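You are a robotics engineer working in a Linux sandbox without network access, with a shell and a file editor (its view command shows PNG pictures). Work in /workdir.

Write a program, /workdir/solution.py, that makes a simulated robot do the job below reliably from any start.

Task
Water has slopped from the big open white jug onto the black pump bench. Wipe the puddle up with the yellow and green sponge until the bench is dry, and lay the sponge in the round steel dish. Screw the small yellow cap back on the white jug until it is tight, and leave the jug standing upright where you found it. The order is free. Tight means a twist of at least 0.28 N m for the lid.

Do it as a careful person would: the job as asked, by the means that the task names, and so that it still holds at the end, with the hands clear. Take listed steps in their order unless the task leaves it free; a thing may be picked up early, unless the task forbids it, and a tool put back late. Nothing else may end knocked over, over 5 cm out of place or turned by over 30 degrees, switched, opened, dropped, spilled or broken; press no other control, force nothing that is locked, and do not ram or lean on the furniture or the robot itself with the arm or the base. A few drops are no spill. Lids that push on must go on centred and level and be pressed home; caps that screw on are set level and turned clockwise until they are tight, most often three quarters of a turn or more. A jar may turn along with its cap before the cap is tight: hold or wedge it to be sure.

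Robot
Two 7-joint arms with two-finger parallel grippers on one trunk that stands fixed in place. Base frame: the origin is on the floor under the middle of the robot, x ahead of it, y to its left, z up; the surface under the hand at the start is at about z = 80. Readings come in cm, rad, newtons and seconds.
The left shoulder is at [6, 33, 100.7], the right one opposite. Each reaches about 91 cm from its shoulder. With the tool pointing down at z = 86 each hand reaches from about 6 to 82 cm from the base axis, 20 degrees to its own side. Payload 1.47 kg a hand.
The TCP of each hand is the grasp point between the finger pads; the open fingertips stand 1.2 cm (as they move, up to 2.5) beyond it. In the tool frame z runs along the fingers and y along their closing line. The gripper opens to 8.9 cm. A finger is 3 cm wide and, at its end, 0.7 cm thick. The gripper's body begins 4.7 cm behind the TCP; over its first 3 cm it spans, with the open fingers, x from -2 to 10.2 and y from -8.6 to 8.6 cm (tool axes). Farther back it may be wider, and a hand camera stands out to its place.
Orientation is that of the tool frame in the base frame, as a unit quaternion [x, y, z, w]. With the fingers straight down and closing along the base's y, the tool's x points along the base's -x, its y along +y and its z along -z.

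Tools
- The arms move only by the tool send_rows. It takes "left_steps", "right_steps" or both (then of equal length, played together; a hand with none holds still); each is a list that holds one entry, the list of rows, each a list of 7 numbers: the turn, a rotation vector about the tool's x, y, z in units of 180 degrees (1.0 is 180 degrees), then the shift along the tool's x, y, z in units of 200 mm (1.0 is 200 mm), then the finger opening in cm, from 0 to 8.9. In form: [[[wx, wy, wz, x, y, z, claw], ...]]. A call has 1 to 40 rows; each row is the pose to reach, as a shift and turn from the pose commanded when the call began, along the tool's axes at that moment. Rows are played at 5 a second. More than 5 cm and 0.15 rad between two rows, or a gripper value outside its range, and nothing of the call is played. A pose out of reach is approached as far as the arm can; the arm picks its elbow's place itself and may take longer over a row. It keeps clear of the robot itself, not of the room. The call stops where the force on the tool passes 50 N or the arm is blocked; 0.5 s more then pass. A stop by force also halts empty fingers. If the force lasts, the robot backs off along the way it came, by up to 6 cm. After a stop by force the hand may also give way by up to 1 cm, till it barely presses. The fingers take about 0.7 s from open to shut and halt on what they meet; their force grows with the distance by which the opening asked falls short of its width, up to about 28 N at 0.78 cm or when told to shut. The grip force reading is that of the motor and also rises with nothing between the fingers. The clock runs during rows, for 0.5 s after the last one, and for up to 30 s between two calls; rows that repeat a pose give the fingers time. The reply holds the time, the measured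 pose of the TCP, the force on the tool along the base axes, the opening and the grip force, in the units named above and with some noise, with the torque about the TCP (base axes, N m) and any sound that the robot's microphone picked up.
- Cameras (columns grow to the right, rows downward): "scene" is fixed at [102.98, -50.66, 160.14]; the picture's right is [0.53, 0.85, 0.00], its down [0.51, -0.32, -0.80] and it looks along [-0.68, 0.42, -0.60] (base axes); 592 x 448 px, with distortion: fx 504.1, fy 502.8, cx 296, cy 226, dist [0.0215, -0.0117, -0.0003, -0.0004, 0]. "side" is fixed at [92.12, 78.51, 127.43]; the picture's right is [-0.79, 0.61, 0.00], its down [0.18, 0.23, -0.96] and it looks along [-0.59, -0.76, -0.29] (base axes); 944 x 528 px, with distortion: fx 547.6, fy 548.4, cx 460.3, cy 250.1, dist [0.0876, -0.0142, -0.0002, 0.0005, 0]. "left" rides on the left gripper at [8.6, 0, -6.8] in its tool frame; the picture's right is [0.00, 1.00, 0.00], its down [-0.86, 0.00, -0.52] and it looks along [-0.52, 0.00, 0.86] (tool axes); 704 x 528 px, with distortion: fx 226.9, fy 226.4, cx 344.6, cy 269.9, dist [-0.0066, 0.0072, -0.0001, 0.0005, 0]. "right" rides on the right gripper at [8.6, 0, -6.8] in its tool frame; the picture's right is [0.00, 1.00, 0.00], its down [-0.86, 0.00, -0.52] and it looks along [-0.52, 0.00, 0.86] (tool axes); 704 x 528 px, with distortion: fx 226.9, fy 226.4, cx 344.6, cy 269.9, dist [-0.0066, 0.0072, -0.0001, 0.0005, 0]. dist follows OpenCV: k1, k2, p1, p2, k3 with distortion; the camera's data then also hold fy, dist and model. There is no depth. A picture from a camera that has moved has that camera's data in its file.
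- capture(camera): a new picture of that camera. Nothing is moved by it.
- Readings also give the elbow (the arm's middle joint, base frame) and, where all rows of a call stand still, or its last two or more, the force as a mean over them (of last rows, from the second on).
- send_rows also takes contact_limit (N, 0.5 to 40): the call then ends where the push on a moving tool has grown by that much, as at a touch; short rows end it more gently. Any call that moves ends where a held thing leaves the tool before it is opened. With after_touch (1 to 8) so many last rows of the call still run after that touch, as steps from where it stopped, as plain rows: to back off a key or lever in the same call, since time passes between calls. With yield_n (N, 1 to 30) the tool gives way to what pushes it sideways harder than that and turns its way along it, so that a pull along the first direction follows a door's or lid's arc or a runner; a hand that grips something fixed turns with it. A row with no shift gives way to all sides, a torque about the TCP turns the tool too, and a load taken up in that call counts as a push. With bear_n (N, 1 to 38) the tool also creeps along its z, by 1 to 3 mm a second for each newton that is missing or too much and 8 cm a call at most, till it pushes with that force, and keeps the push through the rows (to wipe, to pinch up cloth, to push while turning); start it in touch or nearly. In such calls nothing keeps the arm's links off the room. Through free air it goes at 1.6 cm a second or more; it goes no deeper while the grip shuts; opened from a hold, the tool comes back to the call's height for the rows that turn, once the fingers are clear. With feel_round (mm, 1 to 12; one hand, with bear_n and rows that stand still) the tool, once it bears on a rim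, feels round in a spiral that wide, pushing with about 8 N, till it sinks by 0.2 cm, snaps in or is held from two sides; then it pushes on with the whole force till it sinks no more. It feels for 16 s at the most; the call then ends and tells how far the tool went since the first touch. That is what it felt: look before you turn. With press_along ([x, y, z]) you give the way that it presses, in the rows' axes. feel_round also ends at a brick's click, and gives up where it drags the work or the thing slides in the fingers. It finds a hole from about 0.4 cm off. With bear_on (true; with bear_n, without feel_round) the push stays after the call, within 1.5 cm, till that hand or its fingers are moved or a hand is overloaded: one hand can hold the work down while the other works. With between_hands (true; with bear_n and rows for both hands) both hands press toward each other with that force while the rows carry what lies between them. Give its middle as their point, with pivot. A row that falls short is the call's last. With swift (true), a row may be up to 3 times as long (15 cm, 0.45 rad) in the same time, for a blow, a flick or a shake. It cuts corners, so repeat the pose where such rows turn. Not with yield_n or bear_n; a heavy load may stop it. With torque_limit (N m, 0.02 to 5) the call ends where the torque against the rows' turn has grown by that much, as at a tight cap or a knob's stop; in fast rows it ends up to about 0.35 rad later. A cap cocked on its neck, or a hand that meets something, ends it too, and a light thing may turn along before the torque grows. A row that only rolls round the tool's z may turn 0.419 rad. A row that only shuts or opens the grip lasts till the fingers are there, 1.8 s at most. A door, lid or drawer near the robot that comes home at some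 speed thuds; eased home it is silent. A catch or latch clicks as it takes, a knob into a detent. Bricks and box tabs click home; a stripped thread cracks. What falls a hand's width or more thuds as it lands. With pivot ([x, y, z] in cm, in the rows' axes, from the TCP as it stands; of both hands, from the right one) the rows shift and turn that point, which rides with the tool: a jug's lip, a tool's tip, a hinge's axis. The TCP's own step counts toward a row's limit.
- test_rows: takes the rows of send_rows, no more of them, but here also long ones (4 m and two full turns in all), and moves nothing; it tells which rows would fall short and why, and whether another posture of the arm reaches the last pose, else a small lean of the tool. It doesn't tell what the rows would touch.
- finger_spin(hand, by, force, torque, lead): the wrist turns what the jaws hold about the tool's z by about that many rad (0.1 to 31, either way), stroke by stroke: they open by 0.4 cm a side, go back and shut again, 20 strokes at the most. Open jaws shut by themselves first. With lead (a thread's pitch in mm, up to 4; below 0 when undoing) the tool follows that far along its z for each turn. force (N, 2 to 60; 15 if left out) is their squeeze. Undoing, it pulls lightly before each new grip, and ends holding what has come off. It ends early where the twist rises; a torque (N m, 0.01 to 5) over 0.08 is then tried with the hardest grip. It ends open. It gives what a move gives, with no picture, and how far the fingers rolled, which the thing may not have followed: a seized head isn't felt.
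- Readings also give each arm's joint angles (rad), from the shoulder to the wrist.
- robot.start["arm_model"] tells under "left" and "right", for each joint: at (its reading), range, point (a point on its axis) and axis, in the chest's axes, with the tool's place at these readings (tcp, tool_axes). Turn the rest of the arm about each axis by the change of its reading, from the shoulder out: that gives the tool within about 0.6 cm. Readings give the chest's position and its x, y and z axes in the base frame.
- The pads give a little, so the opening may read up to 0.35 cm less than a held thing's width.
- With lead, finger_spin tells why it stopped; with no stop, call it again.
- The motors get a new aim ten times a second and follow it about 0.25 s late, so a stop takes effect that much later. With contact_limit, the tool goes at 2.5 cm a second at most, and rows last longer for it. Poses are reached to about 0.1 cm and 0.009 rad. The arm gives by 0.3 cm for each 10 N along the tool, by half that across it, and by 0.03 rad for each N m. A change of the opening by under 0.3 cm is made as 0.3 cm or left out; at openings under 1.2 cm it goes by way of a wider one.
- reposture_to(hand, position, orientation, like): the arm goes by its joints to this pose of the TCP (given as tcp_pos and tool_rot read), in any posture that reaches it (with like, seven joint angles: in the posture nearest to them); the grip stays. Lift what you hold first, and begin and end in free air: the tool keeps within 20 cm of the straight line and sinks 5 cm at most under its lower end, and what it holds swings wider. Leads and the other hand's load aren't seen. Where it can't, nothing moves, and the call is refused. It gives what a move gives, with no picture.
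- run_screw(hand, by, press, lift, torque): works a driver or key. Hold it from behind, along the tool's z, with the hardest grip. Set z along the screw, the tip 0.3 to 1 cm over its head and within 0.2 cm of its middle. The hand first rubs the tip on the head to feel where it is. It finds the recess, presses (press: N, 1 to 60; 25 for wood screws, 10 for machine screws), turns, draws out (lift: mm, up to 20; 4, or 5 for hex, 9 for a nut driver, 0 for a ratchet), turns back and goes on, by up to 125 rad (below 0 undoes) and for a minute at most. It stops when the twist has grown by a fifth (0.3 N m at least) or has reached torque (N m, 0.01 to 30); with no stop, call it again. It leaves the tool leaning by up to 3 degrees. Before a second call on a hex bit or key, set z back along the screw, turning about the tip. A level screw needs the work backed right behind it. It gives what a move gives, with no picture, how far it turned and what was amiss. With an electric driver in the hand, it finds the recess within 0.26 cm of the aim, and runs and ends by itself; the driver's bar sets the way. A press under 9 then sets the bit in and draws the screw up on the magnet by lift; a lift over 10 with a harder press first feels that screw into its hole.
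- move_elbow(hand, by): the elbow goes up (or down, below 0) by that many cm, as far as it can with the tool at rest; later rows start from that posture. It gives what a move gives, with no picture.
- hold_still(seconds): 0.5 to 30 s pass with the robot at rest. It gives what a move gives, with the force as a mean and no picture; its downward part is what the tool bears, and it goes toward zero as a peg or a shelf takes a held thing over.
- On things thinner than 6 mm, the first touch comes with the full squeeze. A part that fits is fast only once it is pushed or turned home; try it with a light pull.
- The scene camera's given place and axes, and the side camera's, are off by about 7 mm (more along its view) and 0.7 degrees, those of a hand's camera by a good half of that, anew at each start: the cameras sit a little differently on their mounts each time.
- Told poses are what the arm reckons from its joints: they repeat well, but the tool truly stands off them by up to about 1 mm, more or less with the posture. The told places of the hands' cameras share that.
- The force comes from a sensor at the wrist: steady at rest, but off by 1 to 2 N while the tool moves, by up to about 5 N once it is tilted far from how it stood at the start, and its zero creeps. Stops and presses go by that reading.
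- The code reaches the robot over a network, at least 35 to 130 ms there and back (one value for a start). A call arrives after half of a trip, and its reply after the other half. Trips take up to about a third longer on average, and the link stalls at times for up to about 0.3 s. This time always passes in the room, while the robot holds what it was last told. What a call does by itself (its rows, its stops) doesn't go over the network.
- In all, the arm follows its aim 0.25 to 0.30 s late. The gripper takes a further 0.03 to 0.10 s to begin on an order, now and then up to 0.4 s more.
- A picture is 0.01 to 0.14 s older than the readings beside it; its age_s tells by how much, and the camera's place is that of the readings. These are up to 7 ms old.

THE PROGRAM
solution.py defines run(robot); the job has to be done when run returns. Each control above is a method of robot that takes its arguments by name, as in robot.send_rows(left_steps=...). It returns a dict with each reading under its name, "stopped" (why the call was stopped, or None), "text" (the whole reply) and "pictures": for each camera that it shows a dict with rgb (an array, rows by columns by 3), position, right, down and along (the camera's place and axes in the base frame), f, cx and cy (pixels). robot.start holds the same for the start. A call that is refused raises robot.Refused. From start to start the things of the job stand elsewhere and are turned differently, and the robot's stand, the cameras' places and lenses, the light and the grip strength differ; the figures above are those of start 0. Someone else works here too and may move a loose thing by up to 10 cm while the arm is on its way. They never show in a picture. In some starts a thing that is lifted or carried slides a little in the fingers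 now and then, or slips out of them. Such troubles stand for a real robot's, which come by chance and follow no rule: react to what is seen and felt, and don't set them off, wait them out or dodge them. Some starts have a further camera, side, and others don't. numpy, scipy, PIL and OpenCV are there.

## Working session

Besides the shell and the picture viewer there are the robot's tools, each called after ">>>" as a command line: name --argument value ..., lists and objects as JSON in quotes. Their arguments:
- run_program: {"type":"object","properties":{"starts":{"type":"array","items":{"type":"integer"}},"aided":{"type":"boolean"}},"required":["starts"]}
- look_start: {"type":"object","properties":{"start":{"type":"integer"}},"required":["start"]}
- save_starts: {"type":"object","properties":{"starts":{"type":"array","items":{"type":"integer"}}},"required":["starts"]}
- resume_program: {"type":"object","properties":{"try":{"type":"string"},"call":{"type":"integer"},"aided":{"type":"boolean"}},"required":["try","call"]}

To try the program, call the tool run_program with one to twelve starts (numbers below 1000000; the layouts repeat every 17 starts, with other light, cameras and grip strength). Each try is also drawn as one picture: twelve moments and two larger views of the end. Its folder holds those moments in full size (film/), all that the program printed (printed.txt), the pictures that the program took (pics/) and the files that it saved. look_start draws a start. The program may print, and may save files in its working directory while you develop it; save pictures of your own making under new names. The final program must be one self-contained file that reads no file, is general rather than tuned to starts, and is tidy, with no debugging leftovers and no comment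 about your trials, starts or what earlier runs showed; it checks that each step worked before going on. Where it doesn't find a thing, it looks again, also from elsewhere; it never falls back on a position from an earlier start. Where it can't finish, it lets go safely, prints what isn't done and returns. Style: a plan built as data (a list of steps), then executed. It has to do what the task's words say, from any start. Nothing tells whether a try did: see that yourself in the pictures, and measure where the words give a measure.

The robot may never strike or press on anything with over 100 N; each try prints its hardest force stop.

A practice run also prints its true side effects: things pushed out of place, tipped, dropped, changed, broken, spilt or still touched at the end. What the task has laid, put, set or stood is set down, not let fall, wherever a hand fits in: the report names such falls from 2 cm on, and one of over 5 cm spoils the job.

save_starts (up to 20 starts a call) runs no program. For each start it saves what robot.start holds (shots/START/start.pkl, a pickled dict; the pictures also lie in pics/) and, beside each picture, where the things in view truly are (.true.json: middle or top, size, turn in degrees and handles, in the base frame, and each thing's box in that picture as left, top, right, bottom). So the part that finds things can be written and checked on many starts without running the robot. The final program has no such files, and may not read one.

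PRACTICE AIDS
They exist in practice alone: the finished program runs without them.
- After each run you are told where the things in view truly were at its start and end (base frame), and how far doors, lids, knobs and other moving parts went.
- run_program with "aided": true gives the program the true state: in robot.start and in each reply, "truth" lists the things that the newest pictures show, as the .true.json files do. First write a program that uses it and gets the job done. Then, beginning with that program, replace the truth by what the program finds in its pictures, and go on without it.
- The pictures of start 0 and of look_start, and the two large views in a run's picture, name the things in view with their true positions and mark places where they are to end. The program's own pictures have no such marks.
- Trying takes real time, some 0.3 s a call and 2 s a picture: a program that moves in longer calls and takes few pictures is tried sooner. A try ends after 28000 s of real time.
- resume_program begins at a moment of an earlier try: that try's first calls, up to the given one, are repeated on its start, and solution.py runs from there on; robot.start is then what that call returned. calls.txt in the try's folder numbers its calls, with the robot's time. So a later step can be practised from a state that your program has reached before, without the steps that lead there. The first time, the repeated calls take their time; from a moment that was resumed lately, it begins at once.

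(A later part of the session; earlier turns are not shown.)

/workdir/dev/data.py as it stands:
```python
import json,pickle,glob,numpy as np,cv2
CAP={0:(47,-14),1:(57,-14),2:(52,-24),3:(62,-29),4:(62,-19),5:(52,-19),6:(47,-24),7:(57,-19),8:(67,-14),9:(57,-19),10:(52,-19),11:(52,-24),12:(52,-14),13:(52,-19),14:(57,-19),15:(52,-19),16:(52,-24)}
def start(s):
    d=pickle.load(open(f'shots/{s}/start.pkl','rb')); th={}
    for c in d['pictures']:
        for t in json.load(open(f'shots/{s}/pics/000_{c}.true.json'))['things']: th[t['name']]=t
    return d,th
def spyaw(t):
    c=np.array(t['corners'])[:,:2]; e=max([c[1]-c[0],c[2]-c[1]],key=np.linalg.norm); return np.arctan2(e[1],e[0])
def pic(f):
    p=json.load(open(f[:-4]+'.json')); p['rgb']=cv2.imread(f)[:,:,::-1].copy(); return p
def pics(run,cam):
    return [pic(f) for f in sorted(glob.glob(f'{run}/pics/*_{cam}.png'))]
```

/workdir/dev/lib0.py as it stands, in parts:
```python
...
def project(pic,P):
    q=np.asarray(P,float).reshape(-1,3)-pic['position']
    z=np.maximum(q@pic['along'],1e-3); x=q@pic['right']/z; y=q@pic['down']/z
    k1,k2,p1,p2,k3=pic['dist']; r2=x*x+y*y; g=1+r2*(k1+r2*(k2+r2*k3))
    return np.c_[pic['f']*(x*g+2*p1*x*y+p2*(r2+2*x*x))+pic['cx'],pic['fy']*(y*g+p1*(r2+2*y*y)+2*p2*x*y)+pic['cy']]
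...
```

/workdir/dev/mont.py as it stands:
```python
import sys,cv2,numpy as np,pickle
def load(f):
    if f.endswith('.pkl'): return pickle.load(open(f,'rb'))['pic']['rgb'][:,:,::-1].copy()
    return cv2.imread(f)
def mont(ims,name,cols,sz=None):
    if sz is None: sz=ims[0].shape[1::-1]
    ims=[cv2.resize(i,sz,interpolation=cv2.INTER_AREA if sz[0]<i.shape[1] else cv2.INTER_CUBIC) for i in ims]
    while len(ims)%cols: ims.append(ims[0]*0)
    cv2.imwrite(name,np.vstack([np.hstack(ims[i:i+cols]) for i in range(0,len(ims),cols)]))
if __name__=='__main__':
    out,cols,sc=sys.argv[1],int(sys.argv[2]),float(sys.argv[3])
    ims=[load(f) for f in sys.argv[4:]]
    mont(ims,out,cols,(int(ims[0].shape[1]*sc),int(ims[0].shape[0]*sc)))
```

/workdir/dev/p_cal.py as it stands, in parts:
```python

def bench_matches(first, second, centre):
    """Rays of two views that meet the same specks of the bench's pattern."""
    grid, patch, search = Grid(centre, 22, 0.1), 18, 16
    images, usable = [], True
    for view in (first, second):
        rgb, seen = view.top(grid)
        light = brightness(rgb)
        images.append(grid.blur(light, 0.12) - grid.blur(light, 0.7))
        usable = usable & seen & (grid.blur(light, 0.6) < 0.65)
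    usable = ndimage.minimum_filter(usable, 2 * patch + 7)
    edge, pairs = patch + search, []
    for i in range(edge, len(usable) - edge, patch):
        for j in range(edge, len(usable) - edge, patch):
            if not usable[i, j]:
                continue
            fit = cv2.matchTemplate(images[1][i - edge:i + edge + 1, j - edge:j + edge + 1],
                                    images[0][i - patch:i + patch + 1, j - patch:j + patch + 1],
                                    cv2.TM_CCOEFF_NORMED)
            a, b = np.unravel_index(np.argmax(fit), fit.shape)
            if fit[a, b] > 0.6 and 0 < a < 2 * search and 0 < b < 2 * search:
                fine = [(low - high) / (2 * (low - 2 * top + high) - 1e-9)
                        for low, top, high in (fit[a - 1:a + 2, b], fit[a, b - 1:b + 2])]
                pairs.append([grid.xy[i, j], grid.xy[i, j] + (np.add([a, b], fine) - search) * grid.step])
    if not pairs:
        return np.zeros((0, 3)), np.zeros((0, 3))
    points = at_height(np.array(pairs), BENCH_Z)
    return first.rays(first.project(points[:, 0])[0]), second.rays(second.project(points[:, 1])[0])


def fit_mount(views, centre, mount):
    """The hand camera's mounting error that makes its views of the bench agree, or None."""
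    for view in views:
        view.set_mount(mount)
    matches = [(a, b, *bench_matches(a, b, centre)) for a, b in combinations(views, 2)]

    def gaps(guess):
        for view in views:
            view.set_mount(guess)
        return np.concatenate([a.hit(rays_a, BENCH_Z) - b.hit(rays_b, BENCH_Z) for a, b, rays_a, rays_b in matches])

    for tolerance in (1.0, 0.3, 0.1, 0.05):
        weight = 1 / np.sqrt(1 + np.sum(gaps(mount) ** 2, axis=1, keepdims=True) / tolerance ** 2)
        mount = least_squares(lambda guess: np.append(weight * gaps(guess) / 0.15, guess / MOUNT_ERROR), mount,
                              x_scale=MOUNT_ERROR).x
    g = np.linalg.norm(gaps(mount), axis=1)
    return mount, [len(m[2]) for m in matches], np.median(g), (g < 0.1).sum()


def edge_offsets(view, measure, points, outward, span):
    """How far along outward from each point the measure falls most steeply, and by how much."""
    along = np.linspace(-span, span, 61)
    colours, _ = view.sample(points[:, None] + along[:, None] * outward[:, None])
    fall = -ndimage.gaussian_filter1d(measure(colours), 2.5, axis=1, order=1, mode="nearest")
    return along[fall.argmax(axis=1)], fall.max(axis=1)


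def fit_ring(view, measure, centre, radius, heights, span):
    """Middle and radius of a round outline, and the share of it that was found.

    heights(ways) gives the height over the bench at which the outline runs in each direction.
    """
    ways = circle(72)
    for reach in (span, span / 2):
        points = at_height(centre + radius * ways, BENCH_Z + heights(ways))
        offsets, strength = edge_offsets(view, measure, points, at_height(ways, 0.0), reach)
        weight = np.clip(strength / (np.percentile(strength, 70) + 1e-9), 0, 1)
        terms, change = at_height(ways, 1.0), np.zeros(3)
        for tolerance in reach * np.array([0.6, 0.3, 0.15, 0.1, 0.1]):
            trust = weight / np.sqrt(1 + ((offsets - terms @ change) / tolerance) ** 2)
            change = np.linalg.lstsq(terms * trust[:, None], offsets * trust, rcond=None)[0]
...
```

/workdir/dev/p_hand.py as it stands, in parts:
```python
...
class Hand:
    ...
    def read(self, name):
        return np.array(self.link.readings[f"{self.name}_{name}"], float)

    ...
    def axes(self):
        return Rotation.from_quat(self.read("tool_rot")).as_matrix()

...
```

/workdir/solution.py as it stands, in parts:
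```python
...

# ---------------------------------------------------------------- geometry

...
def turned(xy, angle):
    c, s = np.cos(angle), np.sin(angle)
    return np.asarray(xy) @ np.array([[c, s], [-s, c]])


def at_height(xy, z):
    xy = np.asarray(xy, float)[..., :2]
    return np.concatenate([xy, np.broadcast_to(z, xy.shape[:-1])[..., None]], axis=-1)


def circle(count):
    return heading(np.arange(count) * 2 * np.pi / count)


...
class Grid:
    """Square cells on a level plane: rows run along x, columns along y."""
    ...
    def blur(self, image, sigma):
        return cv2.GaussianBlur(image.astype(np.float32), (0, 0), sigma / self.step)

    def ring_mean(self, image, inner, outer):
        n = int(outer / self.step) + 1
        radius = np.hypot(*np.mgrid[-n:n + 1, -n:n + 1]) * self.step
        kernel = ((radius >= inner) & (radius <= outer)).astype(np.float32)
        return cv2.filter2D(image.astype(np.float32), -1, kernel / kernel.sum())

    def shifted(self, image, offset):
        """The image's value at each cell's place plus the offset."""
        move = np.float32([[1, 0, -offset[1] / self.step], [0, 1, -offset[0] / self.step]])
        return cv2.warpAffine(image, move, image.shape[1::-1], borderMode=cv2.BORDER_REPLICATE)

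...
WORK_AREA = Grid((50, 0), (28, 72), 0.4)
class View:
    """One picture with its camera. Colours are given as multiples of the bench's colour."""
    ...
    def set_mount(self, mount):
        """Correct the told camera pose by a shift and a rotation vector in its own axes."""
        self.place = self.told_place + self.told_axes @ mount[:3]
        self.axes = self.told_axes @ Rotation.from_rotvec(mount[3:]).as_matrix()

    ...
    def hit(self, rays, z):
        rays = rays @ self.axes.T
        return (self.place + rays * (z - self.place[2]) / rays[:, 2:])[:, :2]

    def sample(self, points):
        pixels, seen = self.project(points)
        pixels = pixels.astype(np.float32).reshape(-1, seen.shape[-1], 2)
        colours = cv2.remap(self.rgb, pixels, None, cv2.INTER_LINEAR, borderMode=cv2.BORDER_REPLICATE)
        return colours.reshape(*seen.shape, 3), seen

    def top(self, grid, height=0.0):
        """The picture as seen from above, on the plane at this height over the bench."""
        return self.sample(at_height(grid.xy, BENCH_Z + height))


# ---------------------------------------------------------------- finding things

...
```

View /workdir/pics/a.png

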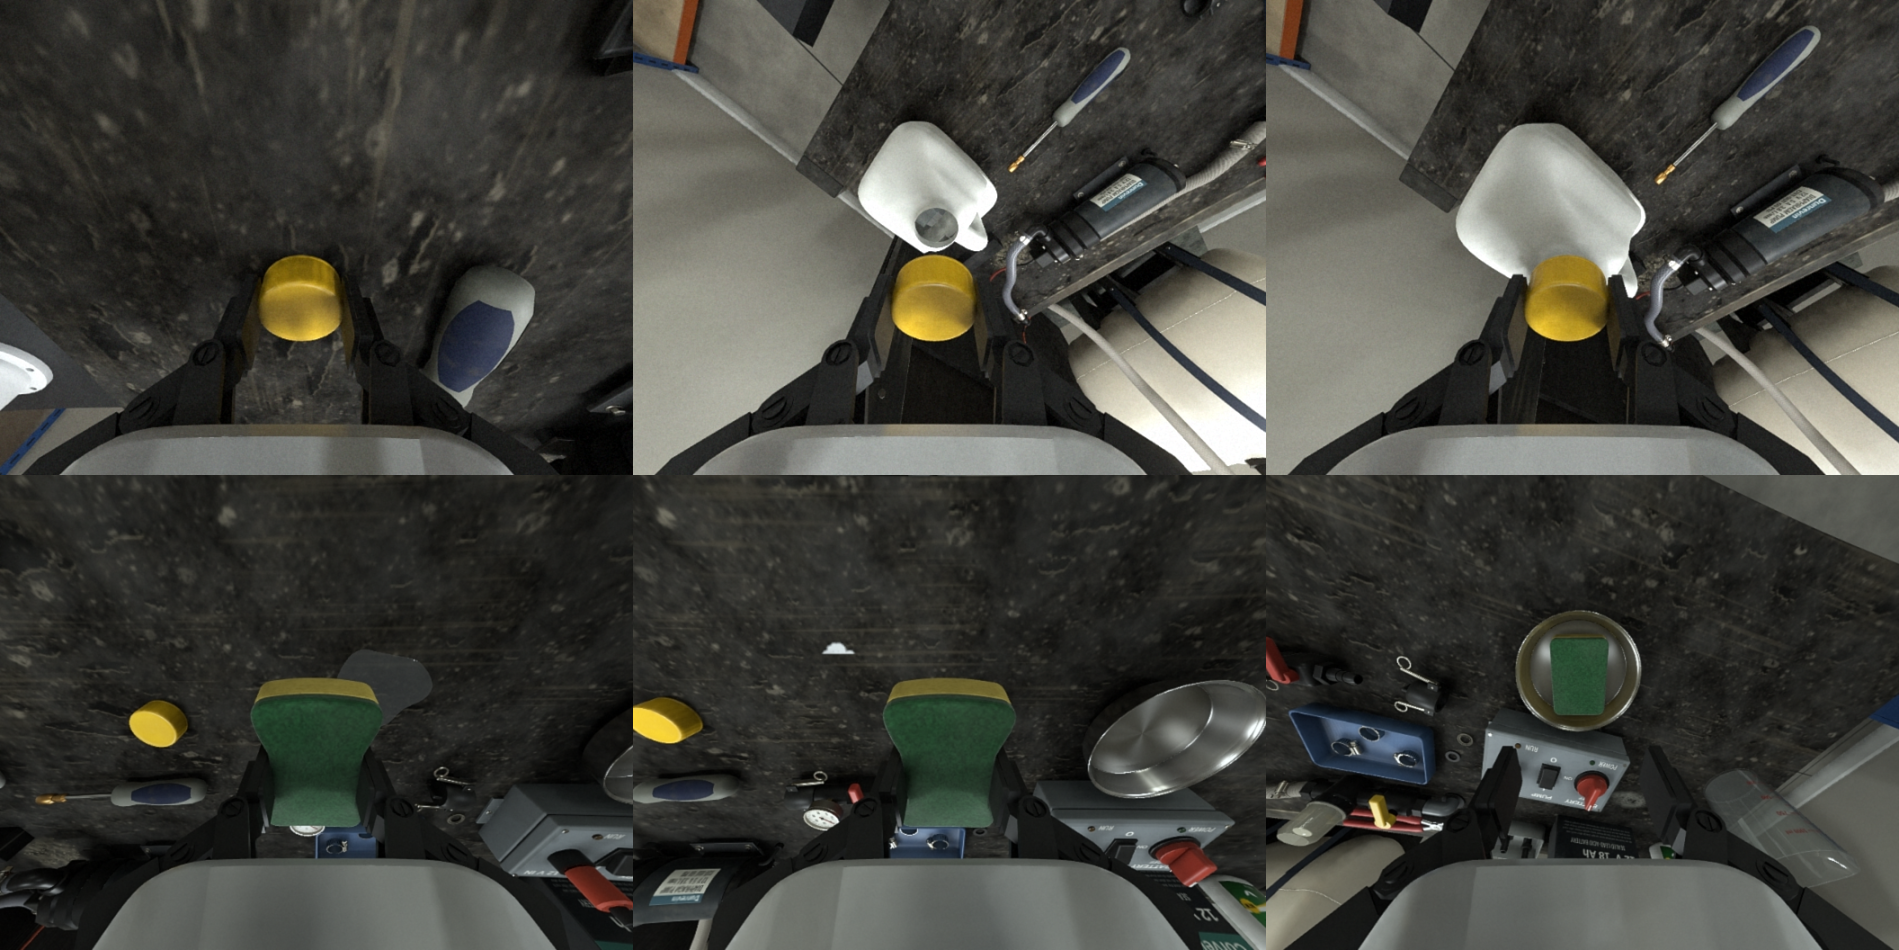

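```bash
cd /workdir; python - <<'E'
import sys; sys.path.insert(0,'dev')
from data import *
import numpy as np
for s in range(17):
    d,th=start(s)
    print(s,d['left_tcp_pos'],d['right_tcp_pos'],d['chest position'],{k:(v['centre'],v.get('yaw')) for k,v in th.items() if k in('water jug','sponge','steel parts dish','lid')})
print(d['text'][:1500])
print(d['arm_model']['right'])
E
cat dev/e3.py; tail -30 runs/004_start0/printed.txt | cut -c1-300
```

```text
0 [31.7, 4.53, 128.42] [26.67, -17.73, 129.95] [0.01, 0.01, 100.69] {'sponge': ([30.9, 7.8, 81.6], None), 'steel parts dish': ([48.6, 39.5, 82.1], -147.0), 'water jug': ([49.3, -43.8, 93.4], 4.0)}
1 [30.4, 10.14, 129.78] [34.95, -17.8, 122.94] [-0.01, -0.03, 100.7] {'sponge': ([42.3, -4.6, 81.6], None), 'steel parts dish': ([54.4, 29.1, 82.1], 110.0), 'water jug': ([47.0, -31.3, 93.4], -166.0)}
2 [32.0, -1.2, 122.9] [25.26, -19.63, 133.6] [0.01, -0.01, 100.7] {'sponge': ([43.0, -18.6, 81.6], None), 'steel parts dish': ([53.1, 29.5, 82.1], -129.0), 'water jug': ([43.7, -45.7, 93.4], 52.0)}
3 [46.01, 5.76, 122.91] [31.78, -22.93, 128.34] [0.02, 0.0, 100.69] {'sponge': ([53.1, -15.5, 81.6], None), 'steel parts dish': ([54.8, 43.7, 82.1], -81.0), 'water jug': ([51.3, -43.4, 93.4], -39.0)}
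4 [31.57, 5.38, 122.93] [32.0, -22.64, 126.08] [-0.0, -0.01, 100.69] {'sponge': ([53.3, -14.2, 81.6], None), 'steel parts dish': ([55.4, 41.7, 82.1], 131.0), 'water jug': ([51.7, -30.0, 93.4], -10.0)}
5 [39.09, 2.46, 128.39] [29.36, -25.92, 128.85] [0.01, -0.01, 100.71] {'sponge': ([51.8, -8.2, 81.6], None), 'steel parts dish': ([47.2, 36.3, 82.1], 143.0), 'water jug': ([45.0, -51.0, 93.4], 161.0)}
6 [45.91, 5.92, 122.9] [30.63, -24.36, 126.77] [-0.02, -0.01, 100.7] {'sponge': ([32.1, -17.9, 81.6], None), 'steel parts dish': ([49.0, 28.9, 82.1], -40.0), 'water jug': ([42.0, -39.3, 93.4], 117.0)}
7 [38.68, 5.98, 122.89] [33.09, -20.91, 122.9] [0.0, 0.01, 100.7] {'sponge': ([56.1, -6.0, 81.6], None), 'steel parts dish': ([60.2, 32.1, 82.1], -38.0), 'water jug': ([47.0, -44.3, 93.4], 132.0)}
8 [37.83, 10.17, 122.89] [34.25, -19.12, 127.67] [-0.01, 0.0, 100.7] {'sponge': ([66.4, -3.5, 81.6], None), 'steel parts dish': ([63.9, 45.4, 82.1], -20.0), 'water jug': ([53.1, -31.8, 93.4], -92.0)}
9 [46.28, 0.97, 122.88] [27.8, -27.59, 125.11] [0.0, -0.0, 100.68] {'sponge': ([58.4, -7.1, 81.6], None), 'steel parts dish': ([45.1, 27.5, 82.1], 104.0), 'water jug': ([49.0, -49.6, 93.4], -152.0)}
10 [38.1, 9.16, 122.85] [26.45, -18.0, 129.36] [-0.0, -0.0, 100.7] {'sponge': ([51.4, -8.3, 81.6], None), 'steel parts dish': ([42.2, 50.6, 82.1], -171.0), 'water jug': ([48.1, -50.6, 93.4], 25.0)}
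11 [46.28, 0.72, 122.84] [22.4, -22.86, 132.83] [0.01, -0.01, 100.69] {'sponge': ([40.2, -22.9, 81.6], None), 'steel parts dish': ([44.2, 19.2, 82.1], 72.0), 'water jug': ([47.4, -56.5, 93.4], 14.0)}
12 [31.63, 4.96, 125.97] [33.25, -20.64, 128.08] [0.0, 0.01, 100.68] {'sponge': ([39.2, -17.7, 81.6], None), 'steel parts dish': ([42.9, 38.7, 82.1], -167.0), 'water jug': ([49.9, -42.7, 93.4], 104.0)}
13 [38.77, 5.12, 128.43] [29.36, -25.94, 125.29] [0.01, 0.0, 100.72] {'sponge': ([42.6, -7.2, 81.6], None), 'steel parts dish': ([48.0, 26.1, 82.1], 61.0), 'water jug': ([44.7, -35.2, 93.4], -154.0)}
14 [45.99, 5.2, 122.89] [32.39, -21.9, 122.93] [0.01, 0.0, 100.7] {'sponge': ([44.5, -16.3, 81.6], None), 'steel parts dish': ([51.1, 52.8, 82.1], 101.0), 'water jug': ([48.6, -43.4, 93.4], 38.0)}
15 [31.51, 5.97, 125.58] [24.43, -20.68, 132.82] [0.01, -0.01, 100.71] {'sponge': ([52.9, -6.3, 81.6], None), 'steel parts dish': ([53.5, 42.2, 82.1], -83.0), 'water jug': ([41.4, -53.2, 93.4], -92.0)}
16 [46.24, 1.27, 122.88] [22.18, -23.07, 132.08] [-0.01, 0.0, 100.72] {'sponge': ([37.2, -14.1, 81.6], None), 'steel parts dish': ([48.8, 21.5, 82.1], 117.0), 'water jug': ([41.6, -38.8, 93.4], 101.0)}
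clock: 0.0
left_tcp_pos: [46.24, 1.27, 122.88]
left_tool_rot: [-0.001, 1.0, 0.001, 0.0]
left_contact_force: [0.0, 0.0, 0.0]
left_moment: [0.0, 0.0, 0.0]
left_gripper_width: 8.9
left_gripper_force: 0.0
left_joint angles: [0.62, 0.403, 0.091, 0.716, -0.04, 2.026, -2.454]
left_elbow: [19.0, 23.18, 125.6]
right_tcp_pos: [22.18, -23.07, 132.08]
right_tool_rot: [-0.001, 1.0, 0.0, 0.0]
right_contact_force: [0.0, 0.0, 0.0]
right_moment: [0.0, 0.0, 0.0]
right_gripper_width: 8.9
right_gripper_force: 0.0
right_joint angles: [0.974, -0.532, -0.166, 1.384, -0.112, 2.281, -2.384]
right_elbow: [0.91, -42.13, 128.59]
chest position: [-0.01, 0.0, 100.72]
chest axes: [[1.0, 0.0, 0.0], [0.0, 1.0, 0.0], [0.0, 0.0, 1.0]]
{'at': [0.97442, -0.53267, -0.16546, 1.38422, -0.11118, 2.28045, -2.38429], 'range': [[-3.05433, 3.05433], [-2.02458, 2.05949], [-3.05433, 3.05433], [-0.05236, 3.15905], [-3.05433, 3.05433], [-1.65806, 3.10669], [-3.05433, 3.05433]], 'point': [[6.0, -33.0, 0.0], [6.0, -33.0, 0.0], [-2.36, -45.31, 25.24], [0.86, -42.11, 27.87], [16.65, -28.31, 56.04], [16.65, -28.31, 56.04], [22.17, -23.08, 46.35]], 'axis': [[0.0, 0.0, 1.0], [-0.8274, 0.5616, 0.0], [-0.2852, -0.4202, 0.8615], [-0.7364, 0.6714, 0.0836], [0.5499, 0.522, 0.652], [-0.6881, 0.7256, -0.0005], [0.0007, 0.0, -1.0]], 'slides': [False, False, False, False, False, False, False], 'tcp': [22.18, -23.08, 31.37], 'tool_axes': [[-1.0, -0.0016, -0.0007], [-0.0016, 1.0, 0.0], [0.0007, 0.0, -1.0]]}
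def run(robot):
    r=Rig(robot); h='right'
    r.show(h)
    for k in range(22):
        r.go(h,yaw=r.yaw(h)-0.05,dyaw=0.05,bear_n=6,hold=2); print('%.3f'%r.yaw(h), r.last['right_moment'], r.last['right_contact_force'], r.last['right_tcp_pos'], extra(r)[60:])
        if k%3==0:
            r.shot('side'); print([(t['name'],t['yaw']) for t in r.last['truth'] if t['name'] in ('lid','water jug')])
    r.go(h,grip=7,hold=2); r.go(h,r.pos(h)+[0,0,10]); r.shot(h,'end'); tr(r); r.shot('side')
-4.742 [-0.08, -0.06, 0.02] [-0.6, 2.0, 5.7] [49.31, -43.69, 107.74] 363]
-4.794 [-0.16, -0.07, 0.07] [-0.8, 2.3, 6.0] [49.31, -43.7, 107.74] 538]
-4.847 [0.06, -0.2, 0.03] [-2.0, 2.0, 6.1] [49.31, -43.69, 107.74] 538]
[('water jug', 4.0), ('lid', -97.0)]
-4.891 [0.03, -0.22, 0.03] [-1.6, 1.7, 6.1] [49.31, -43.7, 107.73] 538]
-4.945 [-0.23, -0.25, 0.05] [-1.8, 1.9, 5.4] [49.32, -43.7, 107.73] 712]
-4.992 [-0.13, -0.07, 0.05] [-1.1, 1.4, 6.0] [49.32, -43.7, 107.72] 712]
[('water jug', 4.0), ('lid', -105.0)]
-5.041 [-0.24, -0.25, 0.09] [-1.8, 1.8, 5.6] [49.33, -43.7, 107.72] 712]
-5.092 [-0.24, -0.22, 0.14] [-2.3, 2.3, 7.1] [49.33, -43.7, 107.71] 712]
-5.137 [0.07, -0.08, 0.18] [-0.8, 1.8, 6.0] [49.34, -43.69, 107.71] 887]
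[('water jug', 4.0), ('lid', -115.0)]
-5.188 [-0.13, -0.02, 0.22] [-0.6, 2.0, 5.7] [49.34, -43.7, 107.7] 887]
-5.236 [0.22, 0.07, 0.33] [0.1, 1.4, 6.1] [49.34, -43.69, 107.7] 887]
-5.282 [0.2, 0.08, 0.39] [-0.2, 1.3, 5.9] [49.33, -43.68, 107.7] 061]
[('water jug', 4.0), ('lid', -123.0)]
-5.336 [0.18, 0.1, 0.43] [0.0, 1.3, 5.8] [49.33, -43.68, 107.69] 061]
-5.381 [-0.02, 0.15, 0.43] [-0.4, 1.1, 6.2] [49.33, -43.68, 107.69] 061]
-5.427 [-0.14, -0.09, 0.49] [-1.1, 1.1, 5.8] [49.34, -43.68, 107.69] 236]
[('water jug', 4.0), ('lid', -131.0)]
-5.473 [-0.16, -0.06, 0.49] [-1.1, 1.0, 5.7] [49.34, -43.68, 107.68] 236]
-5.523 [-0.41, -0.11, 0.65] [-1.1, 1.1, 5.4] [49.35, -43.7, 107.68] 236]
-5.573 [-0.28, -0.14, 0.65] [0.9, -0.1, 6.9] [49.42, -43.68, 107.66] 236]
[('water jug', 1.0), ('lid', -139.0)]
-5.621 [-0.42, -0.11, 0.67] [1.6, 0.2, 5.3] [49.43, -43.72, 107.65] 411]
-5.672 [-0.09, -0.03, 0.76] [0.3, -1.0, 6.1] [49.39, -43.79, 107.64] 411]
-5.722 [-0.13, -0.03, 0.68] [0.1, -0.5, 6.0] [49.37, -43.77, 107.64] 411]
[('water jug', -7.0), ('lid', -147.0)]
   TRUE {'name': 'water jug', 'centre': [49.3, -43.8, 93.4], 'size': [17.0, 11.8, 26.8], 'yaw': -7.0, 'tilt': 0, 'foot_top_z': [80.0, 106.8], 'handles': [[56.2, -44.7, 97.1]]}
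   TRUE {'name': 'lid', 'centre': [49.3, -43.8, 106.0], 'size': [4.8, 4.8, 2.2], 'yaw': -147.0, 'tilt': 0, 'foot_top_z': [104.9, 107.1]}
```

```bash
cd /workdir; cat > dev/p_head.py <<'E'
"""Cap the water jug, wipe up the puddle and lay the sponge in the steel dish.

Lengths are in cm and angles in rad, in the base frame unless noted.
"""
from dataclasses import dataclass
from itertools import combinations
from typing import Callable

import cv2
import numpy as np
from scipy import ndimage
from scipy.optimize import least_squares
from scipy.spatial.transform import Rotation

# The things
BENCH_Z = 80.0
CAP_RADIUS, CAP_HEIGHT = 2.38, 2.2
JUG_HALF, JUG_HEIGHT, MOUTH_RADIUS = np.array([8.5, 5.9]), 26.8, 1.92
SPONGE_HALF, SPONGE_HEIGHT = np.array([4.5, 3.0]), 3.2
DISH_RADIUS, DISH_HEIGHT, DISH_FLOOR = 7.25, 4.2, 1.4
MOUTH_Z = BENCH_Z + JUG_HEIGHT

# The robot
SHOULDER = np.array([6.0, 33.0])
OPEN, CAMERA_OFFSET = 8.9, 8.6
MOUNT_ERROR = np.array([0.4, 0.4, 0.4, 0.008, 0.008, 0.008])
HAND_OUTLINE = np.array([[-5, 0], [-4, 4], [-2, 8.6], [4, 8.6], [10.2, 8.6], [11, 4], [11, 0]])
E
python - <<'E'
s=open('/workdir/dev/p_see.py').read()
s=s[:s.index('# ---------------------------------------------------------------- finding things')]
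s=s.replace("# ---------------------------------------------------------------- geometry","# ---------------------------------------------------------------- geometry and pictures")
open('/workdir/dev/p_geo.py','w').write(s)
E
cat > dev/p_see.py <<'E'
# ---------------------------------------------------------------- finding things from afar

def brightness(rgb):
    return np.log(rgb.mean(axis=-1) + 0.1)


def yellow_part(rgb):
    return np.minimum(rgb[..., 0], rgb[..., 1]) - rgb[..., 2]


def yellowness(rgb):
    return yellow_part(rgb) / (rgb.max(axis=-1) + 0.5)


def greenness(rgb):
    return (rgb[..., 1] - np.maximum(rgb[..., 0], rgb[..., 2])) / (rgb.max(axis=-1) + 0.3)


def looks_wet(rgb):
    """Water is a little lighter and bluer than the bench, and darker than the things on it."""
    green, blue = (np.log((rgb[..., k] + 0.05) / (rgb[..., 0] + 0.05)) for k in (1, 2))
    light = brightness(rgb)
    return (light > 0.35) & (light < 1.0) & (blue > 0.065) & (blue < 0.27) & (np.abs(green - 0.42 * blue) < 0.035)


def best_vote(views, grid, rate, least):
    """The place that rate(view) -> (score, seen) favours in the views that see it, or None."""
    scores, seen = map(np.array, zip(*(rate(view) for view in views)))
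    place, score = grid.peak((scores * seen).sum(axis=0) / np.maximum(seen.sum(axis=0), min(len(views), 1.5)))
    return place if score > least else None


def spot_cap(views, grid=WORK_AREA):
    def rate(view):
        rgb, seen = view.top(grid, 0.6 * CAP_HEIGHT)
        yellow, green = (yellowness(rgb) > 0.25) & seen, greenness(rgb) > 0.15
        around = grid.ring_mean(yellow, 3.8, 4.8) + grid.ring_mean(green, 2.0, 3.6)
        return grid.blur(grid.ring_mean(yellow, 0, 1.9) - around, 0.3), seen

    return best_vote(views, grid, rate, 0.5)


def spot_sponge(views, grid=WORK_AREA):
    def rate(view):
        rgb, seen = view.top(grid, SPONGE_HEIGHT)
        green = (greenness(rgb) > 0.12) & seen
        return grid.blur(grid.ring_mean(green, 0, 3.0) - grid.ring_mean(green, 6.5, 8.0), 0.6), seen

    return best_vote(views, grid, rate, 0.5)


def spot_puddle(views, grid=WORK_AREA):
    def rate(view):
        rgb, seen = view.top(grid)
        rgb = grid.blur(rgb, 0.4)
        wet = looks_wet(rgb) & seen
        bare = (brightness(rgb) < 0.45) & ~wet & seen
        return grid.blur(grid.ring_mean(wet, 0, 3.2) * grid.ring_mean(bare, 5.5, 7.5), 0.8), seen

    return best_vote(views, grid, rate, 0.5)


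def spot_dish(views, grid=WORK_AREA):
    def rate(view):
        rgb, seen = view.top(grid, DISH_HEIGHT)
        light = grid.blur(np.minimum(brightness(rgb), 1.0), 0.4)
        return ring_contrast(grid, light, DISH_RADIUS, 0.95, 0.5), seen

    return best_vote(views, grid, rate, 0.6)


def spot_jug(views, grid=WORK_AREA):
    """Where a tall white column stands on the dark bench in all views at once."""
    layers = [view.top(grid, height) for view in views for height in (1.5, 6, 11, 16, 21)]
    light = np.array([brightness(rgb) for rgb, _ in layers])
    seen = np.array([seen for _, seen in layers])
    solid = np.where(seen, light, np.inf).min(axis=0) > 0.6
    white = (np.clip(light - 0.9, 0, 0.6) / 0.6 * seen).sum(axis=0) / np.maximum(seen.sum(axis=0), 8)
    place, score = grid.peak(grid.blur(grid.ring_mean(solid * white, 0, 6.5) - 0.7 * grid.ring_mean(solid, 11, 15), 1.0))
    return place if score > 0.15 else None


def ring_contrast(grid, image, radius, gap, most):
    """For each cell, how much higher the image is just inside a ring round it than just outside (up to 1)."""
    steps = [grid.shifted(image, (radius - gap) * way) - grid.shifted(image, (radius + gap) * way)
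             for way in circle(24)]
    return np.clip(steps, -0.4 * most, most).mean(axis=0) / most


SPOTTERS = {"jug": spot_jug, "cap": spot_cap, "sponge": spot_sponge, "puddle": spot_puddle, "dish": spot_dish}
E
cat > dev/t8.py <<'E'
import sys,time; sys.path.insert(0,'dev')
exec(''.join(open(f'dev/{n}.py').read() for n in ('p_head','p_geo','p_see')))
from data import *
np.set_printoptions(precision=2,suppress=True,linewidth=200)
_p=Grid.peak
def peak(self,score):
    global last
    r=_p(self,score); last=r; return r
Grid.peak=peak
E={k:[] for k in SPOTTERS}
for s in range(57):
    d,th=start(s)
    T=dict(cap=np.array(CAP[s%17]),puddle=np.array(CAP[s%17])+[-3,24.],jug=th['water jug']['centre'][:2],sponge=th['sponge']['centre'][:2],dish=th['steel parts dish']['centre'][:2])
    V=[View(d['pictures'][cam],cam in('left','right')) for cam in ('left','right','scene')]
    for k,f in SPOTTERS.items():
        p=f(V); e=np.linalg.norm(last[0]-T[k]); E[k].append((e,last[1]))
        if p is None or e>3: print(s,k,p,last,T[k])
for k,e in E.items(): print(k,np.percentile(e,[0,5,50,95,100],axis=0).T)
E
time python dev/t8.py
```

```text
10 dish None (array([70.4, 39.6]), 0.5765671730041504) [42.2, 50.6]
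56 jug [ 49.2 -52.8] (array([ 49.2, -52.8]), 0.21986185014247894) [45.0, -51.0]
jug [[0.28 0.47 1.61 2.91 4.57]
 [0.22 0.39 0.61 0.73 0.83]]
cap [[0.   0.2  0.57 1.13 1.6 ]
 [0.68 0.72 0.92 0.99 0.99]]
sponge [[0.1  0.22 0.51 1.17 1.61]
 [0.87 0.92 0.96 0.97 0.98]]
puddle [[0.   0.28 0.63 1.23 1.61]
 [0.65 0.77 0.88 0.93 0.94]]
dish [[ 0.1   0.1   0.54  1.08 30.27]
 [ 0.58  0.69  0.87  0.98  1.  ]]
real	0m9.653s
user	0m9.510s
sys	0m0.250s
```

```bash
cd /workdir; python - <<'E'
s=open('/workdir/dev/p_cal.py').read()
a=s[s.index('def bench_matches'):s.index('def fit_mount')]
open('/workdir/dev/p_cal_old.py','w').write(s)
open('/workdir/dev/p_cal.py','w').write('''

# ---------------------------------------------------------------- measuring from close by

'''+a+'''def fit_mount(views, centre, mount):
    """The hand camera's mounting error that makes its views of the bench agree."""
    for view in views:
        view.set_mount(mount)
    matches = [(a, b, *bench_matches(a, b, centre)) for a, b in combinations(views, 2)]

    def gaps(guess):
        for view in views:
            view.set_mount(guess)
        return np.concatenate([a.hit(rays_a, BENCH_Z) - b.hit(rays_b, BENCH_Z) for a, b, rays_a, rays_b in matches])

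    fitted = mount
    for tolerance in (1.0, 0.3, 0.1, 0.05):
        weight = 1 / np.sqrt(1 + np.sum(gaps(fitted) ** 2, axis=1, keepdims=True) / tolerance ** 2)
        fitted = least_squares(lambda guess: np.append(weight * gaps(guess) / 0.15, guess / MOUNT_ERROR), fitted,
                               x_scale=MOUNT_ERROR).x
    if np.sum(np.linalg.norm(gaps(fitted), axis=1) < 0.1) >= 30:
        mount = fitted
    for view in views:
        view.set_mount(mount)
    return mount


def fit_ring(view, measure, centre, radius, heights, span):
    """Middle and radius of a round outline across which the measure falls, and the share of it that was found.

    heights(ways) gives the height over the bench at which the outline runs in each direction.
    """
    ways = circle(72)
    for reach in (span, span / 2):
        along = np.linspace(-reach, reach, 61)
        spokes = centre + (radius + along[:, None]) * ways[:, None]
        colours, seen = view.sample(at_height(spokes, BENCH_Z + np.reshape(heights(ways), (-1, 1))))
        fall = -ndimage.gaussian_filter1d(measure(colours), 2.5, axis=1, order=1, mode="nearest")
        offsets, strength = along[fall.argmax(axis=1)], fall.max(axis=1) * seen.all(axis=1)
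        weight = np.clip(strength / (np.percentile(strength, 70) + 1e-9), 0, 1)
        terms, change = at_height(ways, 1.0), np.zeros(3)
        for tolerance in reach * np.array([0.6, 0.3, 0.15, 0.1, 0.1]):
            trust = weight / np.sqrt(1 + ((offsets - terms @ change) / tolerance) ** 2)
            change = np.linalg.lstsq(terms * trust[:, None], offsets * trust, rcond=None)[0]
        centre, radius = centre + change[:2], radius + change[2]
    return centre, radius, np.mean((np.abs(offsets - terms @ change) < 0.15 * span) & (weight > 0.2))


def find_mouth(view, near):
    """Middle of the jug's open mouth, a dark disc in the white, or None."""
    grid = Grid(near, 14, 0.1)
    rgb, seen = view.top(grid, JUG_HEIGHT)
    light = grid.blur(brightness(rgb), 0.1)
    white = grid.ring_mean(light > 0.6, MOUTH_RADIUS + 0.1, MOUTH_RADIUS + 0.6)
    centre, score = grid.peak(ring_contrast(grid, -light, MOUTH_RADIUS, 0.3, 0.3) * white * seen)
    centre, radius, found = fit_ring(view, lambda colours: -brightness(colours), centre, MOUTH_RADIUS,
                                     lambda ways: JUG_HEIGHT, 0.4)
    note("mouth", centre, score, radius, found)
    return centre if score > 0.6 and found > 0.55 and abs(radius - MOUTH_RADIUS) < 0.2 else None


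def find_jug_yaw(views, centre):
    """The turn at which the jug's body stays within the white in all views."""
    yaws, ways = np.arange(0, np.pi, 0.04), circle(40)
    outline = ways / np.sum((ways / (JUG_HALF - 0.3)) ** 6, axis=1, keepdims=True) ** (1 / 6)
    points = np.array([[at_height(centre + turned(outline, yaw), BENCH_Z + height) for height in (2, 7, 12)]
                       for yaw in yaws])
    dark = 0
    for view in views:
        colours, seen = view.sample(points)
        dark = dark + ((brightness(colours) < 0.55) & seen).sum(axis=(1, 2))
    return yaws[np.argmin(ndimage.gaussian_filter1d(dark.astype(float), 3, mode="wrap"))]


def find_cap(view, near):
    """Middle of the cap as it lies flat on the bench, or None."""
    rough = spot_cap([view], Grid(near, 16, 0.2))
    if rough is None:
        return None
    away = rough - view.place[:2]
    centre, radius, found = fit_ring(view, lambda colours: np.minimum(yellow_part(colours), 1.0), rough, CAP_RADIUS,
                                     lambda ways: np.where(ways @ away > 0, CAP_HEIGHT - 0.1, 0.0), 0.7)
    note("cap", centre, radius, found)
    return centre if found > 0.6 and abs(radius - CAP_RADIUS) < 0.35 else None


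def find_held_cap(view, place, axes):
    """Middle of the cap's open rim in the tool's axes and the cap's tilt in the fingers, or None."""
    rims = np.array([at_height(radius * circle(60), height) for radius, height in
                     ((CAP_RADIUS, 0.0), (CAP_RADIUS, 0.15 - CAP_HEIGHT), (CAP_RADIUS - 0.15, -CAP_HEIGHT))])

    def outline(pose):
        local = Rotation.from_euler("y", pose[3]).apply(rims.reshape(-1, 3)) + pose[:3]
        return view.project(place + local @ axes.T)[0]

    labels, _ = ndimage.label(ndimage.binary_opening(yellowness(ndimage.gaussian_filter(view.rgb, (1, 1, 0))) > 0.3,
                                                     iterations=3))
    pose = np.array([0, 0, CAP_HEIGHT + 0.5, 0.0])
    column, row = np.round(outline(pose).mean(axis=0)).astype(int)
    between = labels[row - 25:row + 26, column - 15:column + 16]
    if np.mean(between > 0) < 0.3:
        return None
    middle = np.array(ndimage.center_of_mass(labels == np.bincount(between[between > 0]).argmax()))[::-1]
    ways, along = circle(72), np.arange(20, 70, 0.25)
    spokes = (middle + along[:, None] * ways[:, None]).astype(np.float32)
    yellow = cv2.remap(yellow_part(view.rgb), spokes, None, cv2.INTER_LINEAR)
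    edge = middle + ways * along[ndimage.gaussian_filter1d(yellow, 4, axis=1, order=1).argmin(axis=1), None]

    def misfit(guess):
        normals = circle(180).T
        return (edge @ normals - (outline(guess) @ normals).max(axis=0)).max(axis=1)

    fit = least_squares(misfit, pose, loss="soft_l1", f_scale=0.4, x_scale=[1, 1, 1, 0.3])
    note("held", fit.x, np.median(np.abs(fit.fun)))
    return (fit.x[:3], fit.x[3]) if np.median(np.abs(fit.fun)) < 1.5 else None


def find_sponge(view, near, floor=0.0):
    """Middle and long axis of the sponge's green top, or None."""
    grid = Grid(near, 18, 0.15)
    rgb, seen = view.top(grid, floor + SPONGE_HEIGHT - 0.3)
    rgb = grid.blur(rgb, 0.15)
    green = rgb[..., 1] - (rgb[..., 0] + np.maximum(rgb[..., 0], rgb[..., 2])) / 2
    labels, count = ndimage.label(ndimage.binary_opening((greenness(rgb) > 0.12) & seen, iterations=2))
    best, least = None, 2.0
    for label in range(1, count + 1):
        patch = labels == label
        if patch.sum() * grid.step ** 2 < 30:
            continue
        cells = grid.xy[patch & (green > 0.5 * np.median(green[patch]))]
        centre, size, degrees = cv2.minAreaRect(cells.astype(np.float32))
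        misfit = np.abs(np.sort(size)[::-1] - 2 * SPONGE_HALF).sum()
        note("sponge", centre, size, degrees)
        if misfit < least:
            best, least = (np.array(centre), np.radians(degrees + 90 * (size[1] > size[0]))), misfit
    return best


def find_dish(view, near):
    """Middle of the dish's rim, or None."""
    rough = spot_dish([view], Grid(near, 16, 0.25), 0.35)
    if rough is None:
        return None
    centre, radius, found = fit_ring(view, lambda colours: np.minimum(brightness(colours), 1.0), rough, DISH_RADIUS,
                                     lambda ways: DISH_HEIGHT, 0.9)
    note("dish", rough, centre, radius, found)
    return centre if found > 0.4 and abs(radius - DISH_RADIUS) < 0.5 else None


def find_puddle(view, near):
    """The places that the puddle covers, or None."""
    grid = Grid(near, 14, 0.2)
    centre = spot_puddle([view], grid)
    if centre is None:
        return None
    rgb, seen = view.top(grid)
    labels, _ = ndimage.label(ndimage.binary_opening(looks_wet(grid.blur(rgb, 0.25)) & seen, iterations=3))
    core = labels[(np.linalg.norm(grid.xy - centre, axis=-1) < 2) & (labels > 0)]
    return grid.xy[labels == np.bincount(core).argmax()] if len(core) else None


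def find_clutter(view, near):
    """Places on the bench that are taken by something."""
    grid = Grid(near, 22, 0.3)
    rgb, seen = view.top(grid, 1.0)
    rgb = grid.blur(rgb, 0.2)
    taken = (brightness(rgb) > 0.9) | (np.ptp(rgb, axis=-1) > 0.35 * rgb.max(axis=-1) + 0.1)
    return grid.xy[ndimage.binary_opening(taken & seen, np.ones((2, 2)))]
''')
s=open('/workdir/dev/p_see.py').read()
s=s.replace('def spot_dish(views, grid=WORK_AREA):','def spot_dish(views, grid=WORK_AREA, least=0.6):').replace('rate, 0.6)\n\n\ndef spot_jug','rate, least)\n\n\ndef spot_jug')
open('/workdir/dev/p_see.py','w').write(s)
E
cat > dev/load.py <<'E'
import sys,time; sys.path.insert(0,'dev')
exec(''.join(open(f'dev/{n}.py').read() for n in ('p_head','p_geo','p_see','p_cal')))
from data import *
from mont import mont
np.set_printoptions(precision=2,suppress=True,linewidth=200)
def note(*a): print('   ',*[np.round(x,3) if not isinstance(x,str) else x for x in a])
E
cat > dev/t9.py <<'E'
exec(open('dev/load.py').read())
for f in ('01_right_held','02_right_held','03_right_over','04_right_over','05_right_touch'):
    d=pickle.load(open(f'runs/003_start0/shot_{f}.pkl','rb')); r=d['read']
    v=View(d['pic'],True); t0=time.time()
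    print(f,r['right_tcp_pos'],[(t['centre'],t['tilt']) for t in r['truth'] if t['name']=='lid'])
    find_held_cap(v,np.array(r['right_tcp_pos']),Rotation.from_quat(r['right_tool_rot']).as_matrix())
    if 'over' in f: find_mouth(v,[49,-43.])
for s in (1,5,6,10):
    L=pickle.load(open(f'runs/009_start{s}/log.pkl','rb')); d,th=start(s)
    print(s,th['steel parts dish']['centre'],th['sponge']['centre'])
    for tag,p,T,pl,ax in L:
        v=View(p,True)
        if tag=='dish': find_dish(v,np.array(th['steel parts dish']['centre'][:2])+2)
        if tag=='sp': find_sponge(v,np.array(th['sponge']['centre'][:2])+2)
        if tag[:3]=='pud':
            c=find_puddle(v,np.array(CAP[s])+[-3,24]); print('    pud',len(c)*0.04,c.min(0),c.max(0))
E
python dev/t9.py
```

```text
Traceback (most recent call last):
  File "/workdir/dev/t9.py", line 5, in <module>
    print(f,r['right_tcp_pos'],[(t['centre'],t['tilt']) for t in r['truth'] if t['name']=='lid'])
            ~^^^^^^^^^^^^^^^^^
KeyError: 'right_tcp_pos'
```

```bash
cd /workdir; python - <<'E'
import pickle,numpy as np,sys
sys.path.insert(0,'dev')
from data import *
from scipy.spatial.transform import Rotation
d=pickle.load(open('runs/003_start0/shot_01_right_held.pkl','rb')); print({k:(v if k!='truth' else 0) for k,v in d['read'].items()}); print({k:v for k,v in d['pic'].items() if k!='rgb'})
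for s in range(0,57,6):
    d,th=start(s); p=d['pictures']['right']; R=Rotation.from_quat(d['right_tool_rot']).as_matrix()
    print(((np.array(p['position'])-d['right_tcp_pos'])@R).round(2),(np.array(p['along'])@R).round(3),p['f'],p['cx'],p['cy'],p['rgb'].shape, d['pictures']['scene']['rgb'].shape)
E
```

```text
{'stopped': None, 'text': 'taken', 'taken': '', 'truth': 0}
{'position': array([46.99, -5.38, 89.56]), 'right': array([ 1.    ,  0.001 , -0.0067]), 'down': array([ 0.0042, -0.8567,  0.5158]), 'along': array([-0.0053, -0.5158, -0.8567]), 'f': 226.9, 'cx': 344.6, 'cy': 269.9, 'fy': 226.4, 'dist': array([-0.0066,  0.0072, -0.0001,  0.0005,  0.    ]), 'model': 'radial', 'age_s': 0.095}
[ 8.69 -0.02 -6.77] [-0.516  0.001  0.856] 226.9 344.6 269.9 (528, 704, 3) (448, 592, 3)
[ 8.66  0.07 -6.77] [-0.518  0.001  0.856] 226.9 344.6 269.9 (528, 704, 3) (448, 592, 3)
[ 8.61  0.   -6.77] [-0.517 -0.     0.856] 226.9 344.6 269.9 (528, 704, 3) (448, 592, 3)
[ 8.71 -0.01 -6.74] [-0.517 -0.     0.856] 226.9 344.6 269.9 (528, 704, 3) (448, 592, 3)
[ 8.63  0.04 -6.77] [-0.518  0.     0.856] 226.9 344.6 269.9 (528, 704, 3) (448, 592, 3)
[ 8.63  0.   -6.73] [-0.518  0.002  0.855] 226.9 344.6 269.9 (528, 704, 3) (448, 592, 3)
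[ 8.65  0.07 -6.75] [-0.518 -0.002  0.855] 226.9 344.6 269.9 (528, 704, 3) (448, 592, 3)
[ 8.61 -0.01 -6.76] [-0.515  0.001  0.857] 226.9 344.6 269.9 (528, 704, 3) (448, 592, 3)
[ 8.72 -0.01 -6.76] [-0.516 -0.     0.856] 226.9 344.6 269.9 (528, 704, 3) (448, 592, 3)
[ 8.67 -0.04 -6.77] [-0.518 -0.001  0.855] 226.9 344.6 269.9 (528, 704, 3) (448, 592, 3)
```

```bash
cd /workdir; python - <<'E'
import pickle,numpy as np,sys
sys.path.insert(0,'dev')
from data import *
from scipy.spatial.transform import Rotation
for h in ('left','right'):
  A=[]
  for s in range(0,57):
    d,th=start(s); p=d['pictures'][h]; R=Rotation.from_quat(d[h+'_tool_rot']).as_matrix()
    A.append([*((np.array(p['position'])-d[h+'_tcp_pos'])@R),*(np.array(p['along'])@R),*(np.array(p['right'])@R)])
  print(np.mean(A,0).round(4),np.std(A,0).round(4))
print(np.degrees(np.arcsin(0.517)))
print(set(start(s)[0]['pictures']['scene']['f'] for s in range(57)))
E
```

```text
[ 8.6656e+00 -7.0000e-04 -6.7095e+00 -5.1710e-01  0.0000e+00  8.5590e-01
 -0.0000e+00  1.0000e+00 -0.0000e+00] [0.0769 0.0702 0.0323 0.0009 0.001  0.0005 0.0011 0.     0.001 ]
[ 8.6567e+00  1.8000e-03 -6.7511e+00 -5.1710e-01  0.0000e+00  8.5590e-01
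  1.0000e-04  1.0000e+00  0.0000e+00] [0.0358 0.04   0.0179 0.0008 0.0009 0.0005 0.0011 0.     0.0011]
31.13123170909215
{513.7, 514.4, 513.0, 516.5, 389.5, 520.7, 394.0, 532.0, 405.7, 412.2, 413.4, 414.9, 542.3, 414.3, 541.3, 546.2, 549.6, 424.5, 560.7, 433.4, 434.4, 435.5, 439.4, 440.7, 570.2, 443.1, 445.3, 446.4, 448.5, 576.4, 450.5, 452.7, 455.8, 457.7, 458.6, 461.6, 593.6, 595.9, 469.7, 471.9, 346.7, 477.8, 478.1, 480.8, 481.0, 482.5, 482.2, 493.4, 495.5, 501.2, 504.1, 507.8, 381.7, 510.2}
```

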